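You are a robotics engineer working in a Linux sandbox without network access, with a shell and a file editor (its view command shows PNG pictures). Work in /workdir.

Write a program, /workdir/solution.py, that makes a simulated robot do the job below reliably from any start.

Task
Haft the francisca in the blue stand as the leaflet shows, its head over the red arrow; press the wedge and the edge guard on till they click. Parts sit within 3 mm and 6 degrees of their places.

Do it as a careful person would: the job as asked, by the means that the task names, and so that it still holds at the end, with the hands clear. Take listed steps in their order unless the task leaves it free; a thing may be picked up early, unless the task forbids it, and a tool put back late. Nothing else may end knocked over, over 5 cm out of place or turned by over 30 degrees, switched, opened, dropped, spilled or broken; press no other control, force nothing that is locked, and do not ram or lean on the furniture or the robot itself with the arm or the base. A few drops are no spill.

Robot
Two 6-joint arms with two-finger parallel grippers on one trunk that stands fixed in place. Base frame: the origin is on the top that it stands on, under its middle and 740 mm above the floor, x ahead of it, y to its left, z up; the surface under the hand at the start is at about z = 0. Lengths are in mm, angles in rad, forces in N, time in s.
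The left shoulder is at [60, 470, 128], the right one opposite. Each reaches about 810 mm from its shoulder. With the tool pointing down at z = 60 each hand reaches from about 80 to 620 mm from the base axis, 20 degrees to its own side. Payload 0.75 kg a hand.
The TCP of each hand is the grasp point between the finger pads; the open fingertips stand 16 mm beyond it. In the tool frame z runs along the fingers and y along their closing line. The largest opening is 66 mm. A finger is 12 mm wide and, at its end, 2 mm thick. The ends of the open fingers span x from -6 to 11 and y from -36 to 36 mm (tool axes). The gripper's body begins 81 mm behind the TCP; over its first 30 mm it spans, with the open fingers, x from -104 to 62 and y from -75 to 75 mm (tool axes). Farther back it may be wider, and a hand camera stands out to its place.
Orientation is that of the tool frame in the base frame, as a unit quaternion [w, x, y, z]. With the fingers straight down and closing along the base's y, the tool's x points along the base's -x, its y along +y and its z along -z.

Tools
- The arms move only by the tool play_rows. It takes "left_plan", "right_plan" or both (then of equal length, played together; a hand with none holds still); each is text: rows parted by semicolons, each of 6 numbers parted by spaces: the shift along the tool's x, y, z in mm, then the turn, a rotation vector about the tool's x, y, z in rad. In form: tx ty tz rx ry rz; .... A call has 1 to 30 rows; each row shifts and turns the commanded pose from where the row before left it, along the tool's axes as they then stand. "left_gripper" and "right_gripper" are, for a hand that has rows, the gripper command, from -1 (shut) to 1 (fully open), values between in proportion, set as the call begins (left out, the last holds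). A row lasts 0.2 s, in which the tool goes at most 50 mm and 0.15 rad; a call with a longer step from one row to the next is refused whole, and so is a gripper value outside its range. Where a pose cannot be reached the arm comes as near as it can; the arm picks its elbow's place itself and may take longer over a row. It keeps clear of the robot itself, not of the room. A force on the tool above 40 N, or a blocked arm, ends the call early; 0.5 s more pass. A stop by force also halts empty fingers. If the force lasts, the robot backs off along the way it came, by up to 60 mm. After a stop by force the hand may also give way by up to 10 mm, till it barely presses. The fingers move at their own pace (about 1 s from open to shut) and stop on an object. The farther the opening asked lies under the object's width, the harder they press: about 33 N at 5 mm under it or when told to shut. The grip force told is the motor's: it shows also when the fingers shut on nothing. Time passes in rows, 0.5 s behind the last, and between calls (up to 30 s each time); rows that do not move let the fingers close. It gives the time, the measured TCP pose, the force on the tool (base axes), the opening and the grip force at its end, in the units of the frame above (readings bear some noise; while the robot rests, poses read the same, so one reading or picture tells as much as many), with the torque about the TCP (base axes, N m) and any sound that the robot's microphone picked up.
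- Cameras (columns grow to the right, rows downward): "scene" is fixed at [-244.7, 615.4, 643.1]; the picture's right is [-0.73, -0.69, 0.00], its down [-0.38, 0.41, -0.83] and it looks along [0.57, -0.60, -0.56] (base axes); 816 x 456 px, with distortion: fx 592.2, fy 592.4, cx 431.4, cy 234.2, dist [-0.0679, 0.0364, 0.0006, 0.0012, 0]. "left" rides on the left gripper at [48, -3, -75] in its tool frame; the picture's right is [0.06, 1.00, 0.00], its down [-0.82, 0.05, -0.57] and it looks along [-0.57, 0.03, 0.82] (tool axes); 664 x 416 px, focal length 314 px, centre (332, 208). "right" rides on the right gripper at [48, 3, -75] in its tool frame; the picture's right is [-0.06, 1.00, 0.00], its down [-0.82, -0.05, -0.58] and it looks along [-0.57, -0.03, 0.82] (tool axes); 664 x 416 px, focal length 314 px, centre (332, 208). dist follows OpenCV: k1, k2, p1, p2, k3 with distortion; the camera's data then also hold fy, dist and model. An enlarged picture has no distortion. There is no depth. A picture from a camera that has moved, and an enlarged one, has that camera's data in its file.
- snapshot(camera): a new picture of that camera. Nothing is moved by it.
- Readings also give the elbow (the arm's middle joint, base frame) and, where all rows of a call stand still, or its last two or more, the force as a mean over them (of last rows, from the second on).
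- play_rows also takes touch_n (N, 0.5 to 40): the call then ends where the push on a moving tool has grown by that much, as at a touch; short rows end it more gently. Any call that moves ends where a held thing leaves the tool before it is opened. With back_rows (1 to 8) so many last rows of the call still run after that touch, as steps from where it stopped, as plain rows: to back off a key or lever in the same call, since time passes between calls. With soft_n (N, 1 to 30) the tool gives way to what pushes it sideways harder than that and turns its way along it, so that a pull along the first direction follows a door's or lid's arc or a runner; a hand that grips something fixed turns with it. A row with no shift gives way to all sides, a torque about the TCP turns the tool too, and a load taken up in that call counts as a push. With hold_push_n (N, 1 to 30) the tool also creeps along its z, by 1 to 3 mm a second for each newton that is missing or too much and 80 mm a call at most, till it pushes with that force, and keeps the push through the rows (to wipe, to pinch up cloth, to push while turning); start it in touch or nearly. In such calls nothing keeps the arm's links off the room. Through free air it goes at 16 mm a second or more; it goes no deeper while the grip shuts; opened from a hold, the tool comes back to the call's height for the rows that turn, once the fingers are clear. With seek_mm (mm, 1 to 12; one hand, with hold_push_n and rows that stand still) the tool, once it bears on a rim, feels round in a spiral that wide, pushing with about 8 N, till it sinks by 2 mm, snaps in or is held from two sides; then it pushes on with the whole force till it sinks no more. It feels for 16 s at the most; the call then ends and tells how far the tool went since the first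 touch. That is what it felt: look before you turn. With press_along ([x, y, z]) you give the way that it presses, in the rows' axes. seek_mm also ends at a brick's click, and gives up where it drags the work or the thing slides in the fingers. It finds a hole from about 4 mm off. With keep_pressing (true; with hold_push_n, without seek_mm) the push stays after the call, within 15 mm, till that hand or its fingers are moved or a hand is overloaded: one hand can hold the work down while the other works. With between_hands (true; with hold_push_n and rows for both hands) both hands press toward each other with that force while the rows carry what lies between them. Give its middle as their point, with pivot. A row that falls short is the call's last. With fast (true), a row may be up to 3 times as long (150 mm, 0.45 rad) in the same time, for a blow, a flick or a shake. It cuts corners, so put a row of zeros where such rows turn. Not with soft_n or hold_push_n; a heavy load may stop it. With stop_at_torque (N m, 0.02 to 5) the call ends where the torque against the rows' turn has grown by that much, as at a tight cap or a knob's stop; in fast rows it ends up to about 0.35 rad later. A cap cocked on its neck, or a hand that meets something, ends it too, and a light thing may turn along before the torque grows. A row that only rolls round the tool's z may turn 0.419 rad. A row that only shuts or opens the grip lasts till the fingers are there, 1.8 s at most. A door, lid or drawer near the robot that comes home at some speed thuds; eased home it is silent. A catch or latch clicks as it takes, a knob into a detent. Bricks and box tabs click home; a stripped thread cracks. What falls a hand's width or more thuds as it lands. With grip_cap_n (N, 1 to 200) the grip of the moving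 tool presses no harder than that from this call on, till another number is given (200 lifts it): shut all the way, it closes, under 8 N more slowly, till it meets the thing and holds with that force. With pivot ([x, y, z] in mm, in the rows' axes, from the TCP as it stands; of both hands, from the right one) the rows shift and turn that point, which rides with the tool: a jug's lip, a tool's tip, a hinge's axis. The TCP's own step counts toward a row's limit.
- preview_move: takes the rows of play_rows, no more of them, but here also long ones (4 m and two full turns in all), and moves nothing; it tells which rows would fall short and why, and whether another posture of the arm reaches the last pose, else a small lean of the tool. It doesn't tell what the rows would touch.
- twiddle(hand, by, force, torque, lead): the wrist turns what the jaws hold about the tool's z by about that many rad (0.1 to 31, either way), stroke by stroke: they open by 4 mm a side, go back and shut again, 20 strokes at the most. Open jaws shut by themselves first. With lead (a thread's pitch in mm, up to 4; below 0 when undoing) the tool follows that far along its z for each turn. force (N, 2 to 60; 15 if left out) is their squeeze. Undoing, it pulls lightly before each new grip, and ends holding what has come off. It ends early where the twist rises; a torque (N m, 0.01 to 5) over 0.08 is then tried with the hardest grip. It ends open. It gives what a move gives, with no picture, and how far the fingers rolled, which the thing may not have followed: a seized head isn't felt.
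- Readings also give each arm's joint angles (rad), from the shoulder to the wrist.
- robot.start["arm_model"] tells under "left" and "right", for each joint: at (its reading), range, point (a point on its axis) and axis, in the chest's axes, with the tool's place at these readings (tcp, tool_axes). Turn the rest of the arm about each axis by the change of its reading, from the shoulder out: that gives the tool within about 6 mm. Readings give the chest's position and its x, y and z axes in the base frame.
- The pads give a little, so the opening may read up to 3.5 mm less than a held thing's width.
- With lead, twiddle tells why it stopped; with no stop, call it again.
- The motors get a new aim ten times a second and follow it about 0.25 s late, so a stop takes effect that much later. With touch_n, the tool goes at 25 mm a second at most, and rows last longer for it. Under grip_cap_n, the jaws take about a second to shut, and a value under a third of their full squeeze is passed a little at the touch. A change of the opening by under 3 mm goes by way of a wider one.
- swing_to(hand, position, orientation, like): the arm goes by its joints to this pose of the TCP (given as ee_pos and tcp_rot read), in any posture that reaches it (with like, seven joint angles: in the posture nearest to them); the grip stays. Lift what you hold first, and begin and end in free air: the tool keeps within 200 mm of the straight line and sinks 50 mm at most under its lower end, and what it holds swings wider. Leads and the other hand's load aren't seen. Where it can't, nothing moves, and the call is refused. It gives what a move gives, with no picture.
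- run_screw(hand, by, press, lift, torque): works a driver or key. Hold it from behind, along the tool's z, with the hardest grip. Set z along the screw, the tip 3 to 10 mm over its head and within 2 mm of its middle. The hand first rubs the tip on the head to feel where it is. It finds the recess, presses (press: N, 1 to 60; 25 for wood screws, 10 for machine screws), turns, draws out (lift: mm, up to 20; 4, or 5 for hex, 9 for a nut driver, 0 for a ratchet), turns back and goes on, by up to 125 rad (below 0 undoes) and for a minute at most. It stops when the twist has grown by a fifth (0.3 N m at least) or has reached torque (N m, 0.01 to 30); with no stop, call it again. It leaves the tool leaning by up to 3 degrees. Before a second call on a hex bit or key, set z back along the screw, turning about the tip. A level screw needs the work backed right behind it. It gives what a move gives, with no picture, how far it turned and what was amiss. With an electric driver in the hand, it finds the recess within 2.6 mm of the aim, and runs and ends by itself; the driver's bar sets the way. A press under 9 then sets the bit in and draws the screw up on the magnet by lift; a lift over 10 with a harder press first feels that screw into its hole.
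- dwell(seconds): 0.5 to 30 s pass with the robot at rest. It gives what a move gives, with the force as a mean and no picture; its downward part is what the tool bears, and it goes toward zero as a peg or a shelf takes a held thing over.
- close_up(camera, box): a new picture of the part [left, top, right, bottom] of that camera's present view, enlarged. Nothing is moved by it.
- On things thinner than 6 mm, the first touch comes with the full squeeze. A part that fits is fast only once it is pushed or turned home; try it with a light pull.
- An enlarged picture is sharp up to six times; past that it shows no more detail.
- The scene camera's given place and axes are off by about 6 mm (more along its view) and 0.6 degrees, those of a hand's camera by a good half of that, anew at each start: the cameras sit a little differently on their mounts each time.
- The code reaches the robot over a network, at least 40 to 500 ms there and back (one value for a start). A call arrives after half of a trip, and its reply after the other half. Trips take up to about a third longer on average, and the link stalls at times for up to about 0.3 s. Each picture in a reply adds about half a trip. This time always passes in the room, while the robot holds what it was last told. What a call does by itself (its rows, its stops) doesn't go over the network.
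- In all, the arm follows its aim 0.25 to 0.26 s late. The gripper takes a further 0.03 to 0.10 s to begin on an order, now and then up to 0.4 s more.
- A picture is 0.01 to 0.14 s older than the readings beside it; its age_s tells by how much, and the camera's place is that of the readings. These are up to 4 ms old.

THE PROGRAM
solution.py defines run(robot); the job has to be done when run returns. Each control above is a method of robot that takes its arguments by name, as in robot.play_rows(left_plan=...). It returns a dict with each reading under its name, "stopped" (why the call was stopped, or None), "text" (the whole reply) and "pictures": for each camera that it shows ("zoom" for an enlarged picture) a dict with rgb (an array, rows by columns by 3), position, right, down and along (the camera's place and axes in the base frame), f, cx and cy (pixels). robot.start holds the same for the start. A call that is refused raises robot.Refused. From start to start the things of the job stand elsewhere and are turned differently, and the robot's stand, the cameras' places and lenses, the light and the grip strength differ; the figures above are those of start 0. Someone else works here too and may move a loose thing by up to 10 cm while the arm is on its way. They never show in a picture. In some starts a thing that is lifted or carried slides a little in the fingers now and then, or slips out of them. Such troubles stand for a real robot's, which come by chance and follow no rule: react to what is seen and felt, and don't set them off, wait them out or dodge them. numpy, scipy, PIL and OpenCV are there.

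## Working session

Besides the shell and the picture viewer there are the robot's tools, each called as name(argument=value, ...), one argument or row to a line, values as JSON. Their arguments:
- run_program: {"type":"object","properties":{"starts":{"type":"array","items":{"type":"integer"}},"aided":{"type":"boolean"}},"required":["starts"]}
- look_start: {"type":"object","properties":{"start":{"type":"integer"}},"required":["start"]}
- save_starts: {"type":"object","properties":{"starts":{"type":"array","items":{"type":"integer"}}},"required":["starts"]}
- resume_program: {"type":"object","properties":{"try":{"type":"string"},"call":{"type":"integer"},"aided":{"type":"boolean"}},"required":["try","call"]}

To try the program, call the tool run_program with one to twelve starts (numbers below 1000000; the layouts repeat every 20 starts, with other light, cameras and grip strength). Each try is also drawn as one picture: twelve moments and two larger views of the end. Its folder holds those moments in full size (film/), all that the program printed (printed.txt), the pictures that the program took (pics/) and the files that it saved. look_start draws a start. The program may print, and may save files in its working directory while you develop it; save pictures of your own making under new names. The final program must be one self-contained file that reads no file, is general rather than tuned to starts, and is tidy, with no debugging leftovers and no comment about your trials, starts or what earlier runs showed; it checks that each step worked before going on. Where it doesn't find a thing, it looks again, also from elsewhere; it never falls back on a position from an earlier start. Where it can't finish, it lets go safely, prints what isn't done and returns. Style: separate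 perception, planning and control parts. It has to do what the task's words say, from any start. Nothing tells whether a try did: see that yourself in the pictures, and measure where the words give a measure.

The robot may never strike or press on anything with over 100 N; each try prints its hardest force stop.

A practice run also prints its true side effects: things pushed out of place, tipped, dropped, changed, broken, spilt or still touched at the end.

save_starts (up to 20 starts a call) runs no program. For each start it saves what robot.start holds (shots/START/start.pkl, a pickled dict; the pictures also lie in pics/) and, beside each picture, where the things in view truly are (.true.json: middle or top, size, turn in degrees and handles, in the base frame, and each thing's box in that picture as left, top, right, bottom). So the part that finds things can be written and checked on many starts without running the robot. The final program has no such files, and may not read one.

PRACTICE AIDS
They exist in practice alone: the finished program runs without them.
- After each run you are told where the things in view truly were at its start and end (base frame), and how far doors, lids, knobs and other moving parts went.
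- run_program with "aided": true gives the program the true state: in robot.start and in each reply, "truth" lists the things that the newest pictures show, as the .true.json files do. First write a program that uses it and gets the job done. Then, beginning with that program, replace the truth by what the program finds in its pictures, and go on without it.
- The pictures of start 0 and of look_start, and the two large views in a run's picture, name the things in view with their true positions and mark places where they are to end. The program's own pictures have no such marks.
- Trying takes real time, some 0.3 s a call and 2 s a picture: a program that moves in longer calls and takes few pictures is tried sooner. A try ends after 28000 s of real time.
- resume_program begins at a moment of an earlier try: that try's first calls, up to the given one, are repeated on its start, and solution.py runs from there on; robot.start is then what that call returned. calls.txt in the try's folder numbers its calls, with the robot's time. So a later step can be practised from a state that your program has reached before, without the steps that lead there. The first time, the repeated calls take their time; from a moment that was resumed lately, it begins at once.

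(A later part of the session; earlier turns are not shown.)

run_program(
  starts=[37,5,23],
  aided=true,
)

```text
start 37: the program ran to its end; ended at 599 s after 336 calls; force stops 0; side effects: none; picture: runs/029_start37/film.png
truly, at the start (base frame, mm): short hickory haft middle [195.0, 54.0, 25.0], turned 0.0 degrees; brass grip ring middle [85.0, 136.0, 7.0], turned 163.0 degrees; leather grip middle [471.0, 25.0, 45.0], turned -91.0 degrees; brass grip ring middle [310.0, 297.0, 17.0], turned -62.0 degrees; copper collar middle [83.0, 245.0, 14.0], turned -19.0 degrees; blunt francisca head middle [350.0, -224.0, 73.0], turned 91.0 degrees; walnut wedge middle [265.0, -175.0, 32.0], turned -90.0 degrees; red leather edge guard middle [157.0, -257.0, 14.0], turned 134.0 degrees; leaflet middle [542.0, 405.0, 133.0], turned -91.0 degrees
truly, at the end (base frame, mm): short hickory haft middle [315.0, 78.0, 112.0], turned 90.0 degrees; brass grip ring middle [315.0, 77.0, 135.0], turned 90.0 degrees; leather grip middle [315.0, 79.0, 83.0], turned -91.0 degrees; brass grip ring middle [315.0, 79.0, 31.0], turned -89.0 degrees; copper collar middle [315.0, 75.0, 205.0], turned 91.0 degrees; blunt francisca head middle [314.0, 26.0, 257.0], turned 84.0 degrees; walnut wedge middle [315.0, 75.0, 265.0], turned -91.0 degrees; red leather edge guard middle [313.0, -41.0, 254.0], turned 96.0 degrees; leaflet middle [542.0, 405.0, 133.0], turned -91.0 degrees
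Trouble: the ring is not where it was thought to be
The francisca is hafted.
calls 336 real 1015 cpu 84

start 5: the program ran to its end; ended at 895 s after 491 calls; force stops 1, the hardest at 40 N; side effects: none; picture: runs/029_start5/film.png
truly, at the start (base frame, mm): short hickory haft middle [245.0, 4.0, 25.0], turned 0.0 degrees; brass grip ring middle [220.0, 201.0, 7.0], turned 168.0 degrees; leather grip middle [518.0, 18.0, 45.0], turned -123.0 degrees; brass grip ring middle [462.0, 155.0, 7.0], turned -82.0 degrees; copper collar middle [366.0, 436.0, 14.0], turned 147.0 degrees; blunt francisca head middle [400.0, -274.0, 73.0], turned 91.0 degrees; walnut wedge middle [314.0, -225.0, 32.0], turned -90.0 degrees; red leather edge guard middle [233.0, -374.0, 14.0], turned 90.0 degrees; leaflet middle [595.0, 277.0, 133.0], turned -90.0 degrees
truly, at the end (base frame, mm): short hickory haft middle [364.0, 28.0, 112.0], turned 91.0 degrees; brass grip ring middle [365.0, 29.0, 31.0], turned -87.0 degrees; leather grip middle [365.0, 28.0, 83.0], turned -85.0 degrees; brass grip ring middle [364.0, 27.0, 135.0], turned -88.0 degrees; copper collar middle [364.0, 26.0, 205.0], turned -86.0 degrees; blunt francisca head middle [369.0, -23.0, 258.0], turned 108.0 degrees; walnut wedge middle [364.0, 26.0, 265.0], turned -90.0 degrees; red leather edge guard middle [375.0, -90.0, 255.0], turned 91.0 degrees
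Trouble: the collar is not where it was thought to be
Trouble: the guard is not to be seen in its place
Trouble: the right arm was stopped: stopped in row 3 (right hand): the force on the tool passed its limit at 40 N (the readings are from after the stop); the commanded pose is now the measured one
Trouble: there is no spot for the guard
Trouble: there is no spot for the guard
Trouble: the guard is not where it was thought to be
The francisca is hafted.
calls 491 real 1521 cpu 106

start 23: the program ran to its end; ended at 99 s after 41 calls; force stops 0; side effects: none; picture: runs/029_start23/film.png
truly, at the start (base frame, mm): short hickory haft middle [145.0, -46.0, 25.0], turned 0.0 degrees; brass grip ring middle [404.0, -132.0, 7.0], turned -31.0 degrees; leather grip middle [355.0, -48.0, 45.0], turned 3.0 degrees; brass grip ring middle [123.0, 197.0, 7.0], turned 158.0 degrees; copper collar middle [58.0, 182.0, 14.0], turned 43.0 degrees; blunt francisca head middle [300.0, -324.0, 73.0], turned 91.0 degrees; walnut wedge middle [214.0, -275.0, 32.0], turned -90.0 degrees; red leather edge guard middle [97.0, -302.0, 14.0], turned -6.0 degrees; leaflet middle [469.0, 259.0, 133.0], turned -87.0 degrees
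truly, at the end (base frame, mm): short hickory haft middle [145.0, -46.0, 25.0], turned 0.0 degrees; brass grip ring middle [404.0, -132.0, 7.0], turned -31.0 degrees; leather grip middle [355.0, -48.0, 45.0], turned 3.0 degrees; brass grip ring middle [123.0, 197.0, 7.0], turned 158.0 degrees; copper collar middle [58.0, 182.0, 14.0], turned 43.0 degrees; blunt francisca head middle [300.0, -324.0, 73.0], turned 91.0 degrees; walnut wedge middle [214.0, -275.0, 32.0], turned -90.0 degrees; red leather edge guard middle [97.0, -302.0, 14.0], turned -6.0 degrees; leaflet middle [469.0, 259.0, 133.0], turned -87.0 degrees
Traceback (most recent call last):
  File "/workdir/dev/full.py", line 64, in main
    lib.run(r)
    ~~~~~~~^^^
  File "/workdir/dev/src/n_job.py", line 65, in run
    job.assemble()
    ~~~~~~~~~~~~^^
  File "/workdir/dev/src/n_job.py", line 52, in assemble
    self.advance()
    ~~~~~~~~~~~~^^
  File "/workdir/dev/full.py", line 10, in g
    r=f(self,*a,**k)
  File "/workdir/dev/src/n_job.py", line 44, in advance
    return action()
  File "/workdir/dev/full.py", line 10, in g
    r=f(self,*a,**k)
  File "/workdir/dev/src/m_handle.py", line 13, in run
    if self.pick():
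       ~~~~~~~~~^^
  File "/workdir/dev/src/m_handle.py", line 67, in pick
    self.sight(self.eyes.view(self.side))
    ~~~~~~~~~~^^^^^^^^^^^^^^^^^^^^^^^^^^^
  File "/workdir/dev/src/m_handle.py", line 33, in sight
    if fit.support(part) + self.eyes.paint_fill(view, part) / 3 < 0.6:
                           ~~~~~~~~~~~~~~~~~~~~^^^^^^^^^^^^
  File "/workdir/dev/full.py", line 10, in g
    r=f(self,*a,**k)
  File "/workdir/dev/src/f_eyes.py", line 85, in paint_fill
    fill, seen = patch.agreement(part.mesh, part.t)
                 ~~~~~~~~~~~~~~~^^^^^^^^^^^^^^^^^^^
  File "/workdir/dev/src/d_paint.py", line 109, in agreement
    whole, seen, paint = (self.sums(layer, mesh, t, np.zeros((1, 3)))[0]
    ^^^^^^^^^^^^^^^^^^
  File "/workdir/dev/src/d_paint.py", line 109, in <genexpr>
    whole, seen, paint = (self.sums(layer, mesh, t, np.zeros((1, 3)))[0]
                          ~~~~~~~~~^^^^^^^^^^^^^^^^^^^^^^^^^^^^^^^^^^
  File "/workdir/dev/src/d_paint.py", line 99, in sums
    mask, corner = self.outline(mesh, t)
                   ~~~~~~~~~~~~^^^^^^^^^
  File "/workdir/dev/src/d_paint.py", line 95, in outline
    return silhouette(shape, (pixels - corner)[mesh.f[front]]).astype(np.float32), corner
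           ~~~~~~~~~~^^^^^^^^^^^^^^^^^^^^^^^^^^^^^^^^^^^^^^^^^
  File "/workdir/dev/src/d_paint.py", line 45, in silhouette
    mask = np.zeros(shape, np.uint8)
numpy._core._exceptions._ArrayMemoryError: Unable to allocate 4.15 GiB for an array with shape (233971, 19037) and data type uint8
calls 41 real 150 cpu 48
```

```bash
cd /workdir/runs; cut -c1-210 029_start37/dev.txt | grep -v "^   fill" | grep -v "^  locate.*True" | grep -v "^  travel"
```

```text
  !! TROUBLE the right arm finds no clear way call 30
  identify 7 [470.  27.  56.] 4 True
  identify 6 [306. 298.  11.] 4 True
  identify 7 [ 90. 240.   6.] 3 True
  identify 6 [ 83. 135.   6.] 3 True
  identify 8 [ 144. -230.   41.] 2 True
 found 
    ring [ 86.5 138.8   7. ] E[1.5 2.8 0. ] y-0 t0/0 
    grip [471.4  27.1  45. ] E[0.4 2.1 0. ] y-0 t0/0 
    ring [306.8 297.   17. ] E[-3.2  0.   0. ] y1 t0/0 
    collar [ 78.7 244.3  14. ] E[-4.3 -0.7  0. ] y1 t0/0 
    guard [ 157.6 -259.9   13.6] E[ 0.6 -2.9 -0.5] y-1 t0/0 stand [314.3  81.    0. ] call 38
STATE 1 call 38
CARRY haft left cost 0.8 spot None w 30 open 52 back 50 grasp [ -0.   -5.1 154.7] call 38 t None
   fit 1 haft [0.75] E[-0.4  1.9  0.9] y0 t90/90 all 0.70 arm 1.3/0.0
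   fit 2 haft [0.81] E[-0.6  1.7  0. ] y0 t90/90 all 0.72 arm 0.5/0.2
  take [ 0.5  1.1  2.5 -0.3  0.3 -0.3] width 27.6
   hold 3 0.62 [-0.9 -1.4  0.  -0.5 -0.  -0.1] 27.6 E[-0.2  0.9 -0.5] y1 t90/90
   hold  0.76 [-0.1  2.8 -0.7  0.9 -0.  -0.2] 27.5 E[-0.7  1.1 -1.3] y4 t1/1
   fit 4 haft [0.76 0.79] E[-1.1  0.3  0.2] y4 t1/1 all 0.70 arm 1.6/0.4 0.2/0.1
  measure gate 60.0 short 75.2 off 4.9 turn 1.5 lean 0
  aligned 5 short 65.6 off 1.0 turn 0.3
  advance 48.0 True short 49.2 off 1.4 turn 0.4 [-0.1 -3.2  3.8]
  advance 7 True short 7.1 off 1.0 turn 0.3 [ 0.4 -1.2  1.9]
  press 2 short 0.6 off 2.0 turn 0.8 [-2.3  4.5  8.1] []
   fit 5 haft [0.81 0.65] E[-1.7  0.9 -0.6] y2 t0/0 all 0.62 arm 2.1/1.0 0.6/0.0
  inspect True short -0.6 off 1.0 turn 0.5
STATE 2 call 67
CARRY ring left cost 2.0 spot None w 37 open 59 back 50 grasp [-0.  -3.8 11.1] call 67 t None
   fit 6 ring [0.8] E[-2.3  1.4  2.5] y0 t0/0 all 0.82 arm 1.3/0.2
   fit 7 ring [0.61] E[-3.6  1.1  1.2] y0 t1/0 all 0.67 arm 0.9/0.8
   fit 8 ring [0.3] E[ 27.9 -77.1   2.2] y2 t1/0 all 0.47 arm 0.7/0.4
  !! TROUBLE the ring is not where it was thought to be call 76
STATE 3 call 78
  identify 6 [276. 377.  16.] 2 True
 found 
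    ring [276.3 375.4  17. ] E[-2.7  0.4  0. ] y0 t0/0 
    grip [471.4  27.1  45. ] E[0.4 2.1 0. ] y-0 t0/0 
    ring [ 86.5 138.8   7. ] E[1.5 2.8 0. ] y-0 t0/0 
    collar [ 78.7 244.3  14. ] E[-4.3 -0.7  0. ] y1 t0/0 
    guard [ 157.6 -259.9   13.6] E[ 0.6 -2.9 -0.5] y-1 t0/0 stand [314.3  81.    0. ] call 87
CARRY ring left cost 2.5 spot None w 37 open 59 back 50 grasp [-0.  -3.8 11.1] call 87 t None
   fit 9 ring [0.76] E[-2.1 -0.1  2.8] y1 t0/0 all 0.80 arm 0.8/0.1
   fit 10 ring [0.61] E[-4.4 -1.   1.3] y1 t1/0 all 0.74 arm 2.1/0.4
   fit 11 ring [0.64] E[-4.7 -0.6  1.1] y1 t1/0 all 0.69 arm 0.6/0.2
  take [ 0.3  0.2 -0.1  0.   0.2 -0.2] width 37.2
   hold 12 0.74 [-0.2  1.9  0.5  0.7  0.7 -0. ] 37.2 E[-2.8  1.   1.3] y0 t0/0
   hold  0.68 [ 0.  -0.2 -0.3 -0.8 -0.4  0. ] 37.2 E[-1.3  0.3  0.1] y-0 t1/0
   fit 13 ring [0.59 0.49] E[-3.2  0.   0.5] y0 t2/0 haft [0.56 0.53] E[-1.2  0.4  1. ] y1 t0/0 all 0.54 arm 0.7/0.5 0.9/0.1
  measure gate 244.0 short 257.5 off 2.9 turn 1.8 lean 0
   hold  0.68 [ 0.4  2.4 -0.1  1.1 -0.2 -0.3] 37.2 E[ 0.3 -0.4  1.4] y0 t1/2
   fit 14 ring [0.63 0.62] E[-1.2 -0.3  1.3] y0 t1/2 haft [0.57 0.51] E[-1.2  0.5  1.2] y1 t0/0 all 0.56 arm 0.4/0.2 0.5/0.1
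  measure gate 244.0 short 258.1 off 1.6 turn 1.0 lean 0
  aligned 8 short 249.6 off 1.0 turn 0.4
  advance 232.0 True short 231.1 off 0.6 turn 0.2 [0.3 0.7 2.4]
  advance 189.5 True short 189.6 off 0.3 turn 0.2 [ 1.7 -1.2  3.2]
   hold  0.63 [-0.1  1.7 -0.4 -0.4  0.3  0.3] 37.2 E[-1.   0.4  1. ] y0 t0/1
   fit 15 ring [0.62 0.66] E[-1.6  1.1  1.3] y0 t1/1 haft [0.62 0.62] E[-1.   0.7  0.8] y1 t0/0 all 0.62 arm 0.7/0.5 0.3/0.1
  measure gate 167.5 short 181.5 off 2.0 turn 0.7 lean 0
  aligned 4 short 175.3 off 0.8 turn 0.6
  advance 155.5 True short 156.1 off 1.0 turn 0.5 [ 0.9 -1.3  3.6]
  advance 7 True short 8.3 off 0.4 turn 0.1 [-0.8 -1.   3.6]
  press 2 short 0.2 off 0.7 turn 0.3 [-3.6  1.6  8.3] []
   fit 16 ring [0.65 0.  ] E[-1.2  1.8  0. ] y-2 t2/0 haft [0.83 0.81] E[-1.3  1.3 -0.4] y-1 t0/0 all 0.66 arm 0.5/0.3 1.1/0.2
  inspect True short 0.4 off 0.5 turn 2.1
STATE 4 call 128
CARRY grip right cost 0.1 spot None w 30 open 52 back 50 grasp [ 1.3 -0.   4.4] call 128 t None
   fit 17 grip [0.83] E[ 0.6  2.  -0.1] y1 t0/0 all 0.83 arm 0.2/0.0
   fit 18 grip [0.75] E[-0.1  1.5  0.5] y1 t0/0 all 0.73 arm 0.7/0.2
   fit 19 grip [0.73] E[0.2 1.6 0.2] y1 t0/0 all 0.79 arm 0.6/0.1
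  take [ 0.6 -1.1  0.   0.5 -0.1  0.3] width 27.5
   hold 20 0.69 [-0.2  1.5  0.8  0.1 -0.6  0. ] 27.5 E[0.5 2.  0.6] y2 t1/0
   hold  0.7 [-0.  -0.  -0.1 -0.  -0.1  0. ] 27.5 E[0.4 2.  0.7] y2 t0/1
   fit 21 grip [0.67 0.59] E[-0.7  2.2  0.4] y2 t1/1 haft [0.  0.6] E[ 0.5 -0.4 -1. ] y-2 t1/0 all 0.64 arm 0.6/0.1 1.5/0.3
  measure gate 230.0 short 243.3 off 3.8 turn 1.3 lean 0
   hold  0.7 [-1.   0.1  0.3  0.1  0.1  0.5] 27.5 E[-1.2  2.9  0.7] y2 t1/2
   fit 22 grip [0.66 0.59] E[-1.6  2.   0.7] y1 t1/2 haft [0.   0.57] E[ 0.2 -0.1 -0.4] y-1 t0/0 all 0.62 arm 0.2/0.0 0.4/0.1
  measure gate 230.0 short 243.1 off 1.0 turn 0.6 lean 0
  aligned 6 short 243.1 off 1.0 turn 0.6
  advance 218.0 True short 219.2 off 0.9 turn 0.1 [-0.1  1.5  4.3]
  advance 175.5 True short 175.5 off 0.7 turn 0.4 [1.3 0.4 3.4]
   hold  0.63 [-1.  -0.  -0.4  0.3  1.5  0.5] 27.5 E[-1.2  2.8  0.9] y2 t2/2
   fit 23 grip [0.59 0.78] E[-1.1  1.9  1.5] y2 t1/2 haft [0.   0.66] E[-0.   0.4  0.3] y1 t0/0 all 0.65 arm 0.3/0.1 0.7/0.4
  measure gate 153.5 short 167.2 off 0.4 turn 2.3 lean 0
  aligned 4 short 161.8 off 0.3 turn 0.2
  advance 141.5 True short 141.6 off 0.3 turn 0.2 [0.3 1.4 3.6]
  advance 7 True short 6.9 off 0.8 turn 0.2 [0.5 0.2 4.5]
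  press 2 short 0.5 off 1.9 turn 0.7 [ 0.  -0.6  7.4] []
   fit 24 grip [0.75 0.74] E[-0.6  1.2  0.1] y-1 t0/0 haft [0.7  0.56] E[-1.1  1.1 -0.1] y-1 t0/0 all 0.65 arm 0.6/0.1 1.0/0.4
  inspect True short 0.3 off 0.8 turn 0.7
STATE 5 call 168
CARRY ring left cost 2.6 spot None w 29 open 51 back 50 grasp [-3.5  0.  11.3] call 168 t None
   fit 25 ring [0.74] E[-1.3  1.4  1.8] y-0 t1/0 all 0.74 arm 0.5/0.1
   fit 26 ring [0.59] E[-5.   1.5  1.2] y-0 t1/0 all 0.63 arm 1.0/0.3
   fit 27 ring [0.61] E[-5.2  1.3  0.7] y-0 t1/0 all 0.65 arm 0.4/0.2
  take [0.1 0.4 0.7 0.  0.1 0. ] width 28.8
   hold 28 0.58 [ 0.4  0.4 -0.1 -0.7 -0.  -0.1] 28.8 E[-4.6  0.8  0.5] y-1 t1/0
   hold  0.57 [ 0.2  0.1 -0.2  0.2 -0.1  0. ] 28.8 E[0.1 1.8 0.3] y-1 t0/1
   fit 29 ring [0.56 0.75] E[-0.5  0.3  0.3] y-1 t0/1 haft [0.57 0.65] E[-1.1  0.4  0.6] y-0 t0/0 all 0.56 arm 0.7/0.2 1.5/0.2
  measure gate 140.0 short 152.7 off 3.6 turn 0.5 lean 0
  aligned 4 short 147.9 off 0.8 turn 0.3
  advance 128.0 True short 128.9 off 0.8 turn 0.3 [ 0.4 -0.2  3.3]
  advance 85.5 True short 86.2 off 0.3 turn 0.5 [ 1.  -0.5  3.3]
   hold  0.61 [-1.7 -0.1  0.3  0.5  0.7 -0.3] 28.8 E[-0.3  2.   0.3] y-0 t1/0
   fit 30 ring [0.57 0.66] E[0.2 0.2 0. ] y-0 t0/0 haft [0.55 0.61] E[-0.5  0.8  0.4] y3 t0/0 all 0.54 arm 0.6/0.0 0.5/0.1
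  measure gate 63.5 short 78.6 off 2.1 turn 3.4 lean 0
   hold  0.62 [-1.9 -0.3  0.3  0.4  1.  -0.3] 28.8 E[-0.3  2.6  0.9] y-1 t1/0
   fit 31 ring [0.56 0.64] E[-0.1  0.2  0.5] y-1 t1/0 haft [0.49 0.64] E[-0.8  0.9  0.6] y-1 t0/0 all 0.54 arm 0.2/0.2 0.3/0.2
  measure gate 63.5 short 75.9 off 2.9 turn 4.3 lean 0
   hold  0.63 [-2.  -0.1  0.5 -0.5 -0.1 -0.1] 28.8 E[-0.9  1.7  0.3] y-1 t0/1
   fit 32 ring [0.55 0.67] E[-0.8 -0.2  0.2] y-0 t0/1 haft [0.44 0.63] E[-1.   0.9  0.8] y-1 t0/0 all 0.54 arm 0.4/0.1 0.2/0.1
  measure gate 63.5 short 79.4 off 2.2 turn 0.4 lean 0
  aligned 10 short 71.9 off 0.7 turn 0.2
  advance 51.5 True short 51.6 off 0.7 turn 0.3 [ 0.7 -0.7  3.4]
  advance 7 True short 6.3 off 0.6 turn 0.1 [-0.3 -0.3  3.5]
  press 2 short 0.3 off 1.3 turn 0.5 [ 1.5 -0.1  7.3] []
   fit 33 ring [0.52 0.77] E[-1.2  0.2  0.7] y2 t1/0 haft [0.58 0.68] E[-1.2  0.9  0.6] y-1 t0/0 all 0.53 arm 1.0/0.1 0.5/0.1
  inspect True short 0.1 off 0.7 turn 2.7
STATE 6 call 211
CARRY collar left cost 0.7 spot None w 25 open 47 back 50 grasp [-1.8  0.   9.7] call 211 t None
   fit 34 collar [0.79] E[-2.4 -1.3 -0.8] y0 t1/0 all 0.79 arm 0.2/0.0
   fit 35 collar [0.68] E[-5.6  0.5 -0.9] y0 t1/0 all 0.68 arm 0.8/0.1
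   fit 36 collar [0.7] E[-5.   0.  -0.8] y0 t1/0 all 0.70 arm 0.6/0.1
  take [-0.1  0.9  0.9  0.2 -0.2  0.1] width 23.9
   hold 37 0.65 [ 0.9  1.2  0.9  0.3 -1.2  0.1] 23.9 E[-5.3 -0.   0.3] y0 t1/0
  locate right False [ 0.  0.  0. -0.  0. -0.]
   hold  0.6 [-1.8 -0.1  0.3 -0.2  1.4  0.1] 23.9 E[-0.1 -1.5  0.2] y1 t2/1
   fit 38 collar [0.59 0.59] E[-0.1  0.2  0.9] y0 t2/1 haft [0.61 0.72] E[-0.8  0.9  0.7] y0 t0/0 all 0.58 arm 0.2/0.1 0.5/0.2
  measure gate 76.5 short 90.7 off 3.3 turn 1.9 lean 0
   hold  0.6 [ 1.4  0.1 -0.5  0.   0.1  0.1] 23.9 E[-0.3 -0.9  0.3] y0 t0/1
   fit 39 collar [0.6  0.58] E[-0.3  0.7  0.8] y0 t0/1 haft [0.6  0.57] E[-0.8  0.8  0.6] y0 t0/0 all 0.56 arm 0.1/0.1 0.1/0.1
  measure gate 76.5 short 90.7 off 1.3 turn 0.2 lean 0
  aligned 7 short 86.3 off 0.1 turn 0.2
  advance 64.5 True short 63.5 off 0.6 turn 0.3 [-0.9  1.8  0. ]
  advance 7 True short 7.0 off 1.1 turn 0.3 [-0.5 -0.5  3.5]
  press 2 short -0.3 off 1.6 turn 0.7 [ 1.5 -1.   7.1] []
   fit 40 collar [0.6  0.66] E[-0.7  0.7  0.6] y0 t1/0 haft [0.61 0.57] E[-0.8  1.3  0.4] y1 t0/0 all 0.55 arm 1.3/0.1 0.5/0.2
  inspect True short -0.3 off 0.6 turn 1.1
STATE 7 call 245
CARRY head right cost 0.7 spot None w 12 open 34 back 50 grasp [56.   0.  29.1] call 245 t None
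   fit 41 head [0.72] E[ 0.6  1.7 -1.1] y-1 t3/91 all 0.70 arm 1.4/0.2
   fit 42 head [0.59] E[ 0.1  0.2 -0.8] y-3 t4/91 all 0.65 arm 0.8/0.2
  take [-3.2  1.2 -2.2 -0.3 -0.1  0.3] width 14.5
   hold 43 0.51 [ 2.  -0.2 -0.2  0.6 -1.3  0.9] 14.4 E[-0.6  0.2  1.3] y24 t2/90
   hold  0.53 [ 2.1 -0.9 -1.7 -1.  -3.8  0.5] 14.4 E[-0.7  0.6  2.8] y-68 t3/89
   fit 44 head [0.55 0.44] E[0.2 0.8 0.4] y-67 t1/89 haft [0.56 0.63] E[-0.9  0.9  0.4] y-1 t0/0 all 0.62 arm 0.4/0.1 1.1/0.3
  measure gate 50.7 short 70.7 off 2.0 turn 3.6 lean 0
   hold  0.55 [ 0.4 -0.1 -0.  -0.2 -0.6  0. ] 14.4 E[-0.4  0.7  1.3] y46 t1/90
   fit 45 head [0.53 0.48] E[-0.4  0.5  0.9] y46 t0/90 haft [0.55 0.61] E[-0.8  1.   1. ] y-1 t0/0 all 0.61 arm 0.3/0.1 0.7/0.1
  measure gate 50.7 short 66.4 off 0.7 turn 0.3 lean 0
  aligned 6 short 66.4 off 0.7 turn 0.3
  advance 38.7 True short 39.7 off 1.3 turn 0.2 [ 9.1 13.2 -0.1]
  advance 7 True short 5.6 off 1.0 turn 0.2 [-0.9  1.3 -0.5]
  press 2 short -0.1 off 2.4 turn 0.8 [-0.3 -0.6  2. ] []
   fit 46 head [0.62 0.61] E[-0.4  0.1 -0.1] y11 t2/92 haft [0.52 0.6 ] E[-0.4  0.8  0.6] y-1 t1/0 all 0.63 arm 0.1/0.0 1.4/0.3
  inspect True short 0.2 off 0.7 turn 1.3
STATE 8 call 277
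CARRY wedge right cost 1.6 spot None w 6 open 28 back 50 grasp [ 8.1  0.  40.2] call 277 t None
   fit 47 wedge [0.6] E[ 0.5  1.1 -0.3] y1 t2/1 all 0.69 arm 0.9/0.3
   fit 48 wedge [0.62] E[ 0.6  0.5 -0.6] y1 t2/1 all 0.66 arm 0.7/0.3
  take [ 1.3 -0.8  0.9 -0.1  0.3 -0.3] width 5.4
   hold 49 0.77 [-0.3 -0.9 -0.2  0.4  1.  -0.1] 5.4 E[0.3 1.9 0.7] y1 t3/3
   hold  0.85 [-0.2 -0.   0.3 -0.1  0.4  0.2] 5.4 E[-1.3  1.7  1.2] y0 t1/1
   fit 50 wedge [0.79 0.8 ] E[-0.6  0.3  1.5] y1 t0/1 haft [0.48 0.55] E[-0.5  0.5  1.6] y0 t1/0 all 0.67 arm 1.0/0.1 1.5/0.2
  measure gate 25.0 short 39.4 off 0.8 turn 0.6 lean 0
  aligned 3 short 39.4 off 0.8 turn 0.6
  advance 13.0 True short 13.0 off 0.7 turn 0.3 [ 8.5 14.3  6.6]
  press 3 short -0.7 off 1.7 turn 1.2 [ 0.6 -0.8  7.6] ['snap']
   fit 51 wedge [0.65 0.8 ] E[-0.5 -0.1  0.8] y1 t1/1 haft [0.42 0.61] E[-0.5 -0.   1.8] y-0 t1/1 all 0.61 arm 0.2/0.1 0.4/0.1
  inspect True short -0.4 off 0.5 turn 0.5
STATE 9 call 303
CARRY guard right cost 0.0 spot None w 15 open 37 back 50 grasp [2.1 0.  8.5] call 303 t None
   fit 52 guard [0.57] E[ 1.4 -0.  -0.5] y1 t0/0 all 0.73 arm 1.4/0.3
   fit 53 guard [0.65] E[ 1.3  0.  -0.4] y1 t0/0 all 0.75 arm 0.5/0.3
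  take [-0.1  0.9  1.  -0.  -0.1 -0.4] width 13.9
   hold 54 0.53 [-1.1  0.6 -0.6 -0.1 -0.1  0.5] 13.9 E[ 2.2 -0.8  0.7] y0 t0/0
   hold  0.49 [ 0.3  0.4  3.5  0.   4.9 -0.4] 13.9 E[-0.  -2.9  2.4] y-2 t83/92
   fit 55 guard [0.37 0.37] E[-0.3  0.   2.9] y8 t88/92 head [0.   0.67] E[-1.7  0.1  1.8] y7 t3/93 all 0.57 arm 1.1/0.1 2.2/0.1
  measure gate 19.0 short 33.3 off 3.3 turn 1.9 lean 0
   hold  0.46 [2.  0.3 3.2 2.5 4.  0.1] 13.9 E[ 0.4 -2.2  0.7] y-2 t83/92
   fit 56 guard [0.4  0.41] E[-0.2  1.   1. ] y-2 t88/92 head [0.   0.68] E[-1.7 -0.   1.9] y7 t3/93 all 0.59 arm 0.2/0.0 0.4/0.0
  measure gate 19.0 short 31.5 off 0.8 turn 1.6 lean 0
  aligned 6 short 31.5 off 0.8 turn 1.6
  advance 10 True short 9.9 off 1.7 turn 0.4 [-5.  -4.4 -1.6]
  press 2 short -4.1 off 1.2 turn 0.3 [-6.5 -8.1 -0.1] ['snap', 'snap']
   fit 57 guard [0.44 0.46] E[ 0.6 -0.   0. ] y1 t87/93 head [0.27 0.64] E[-0.3  0.2  0.3] y6 t3/93 all 0.60 arm 0.4/0.0 0.6/0.2
  inspect True short 0.6 off 1.4 turn 3.6
```

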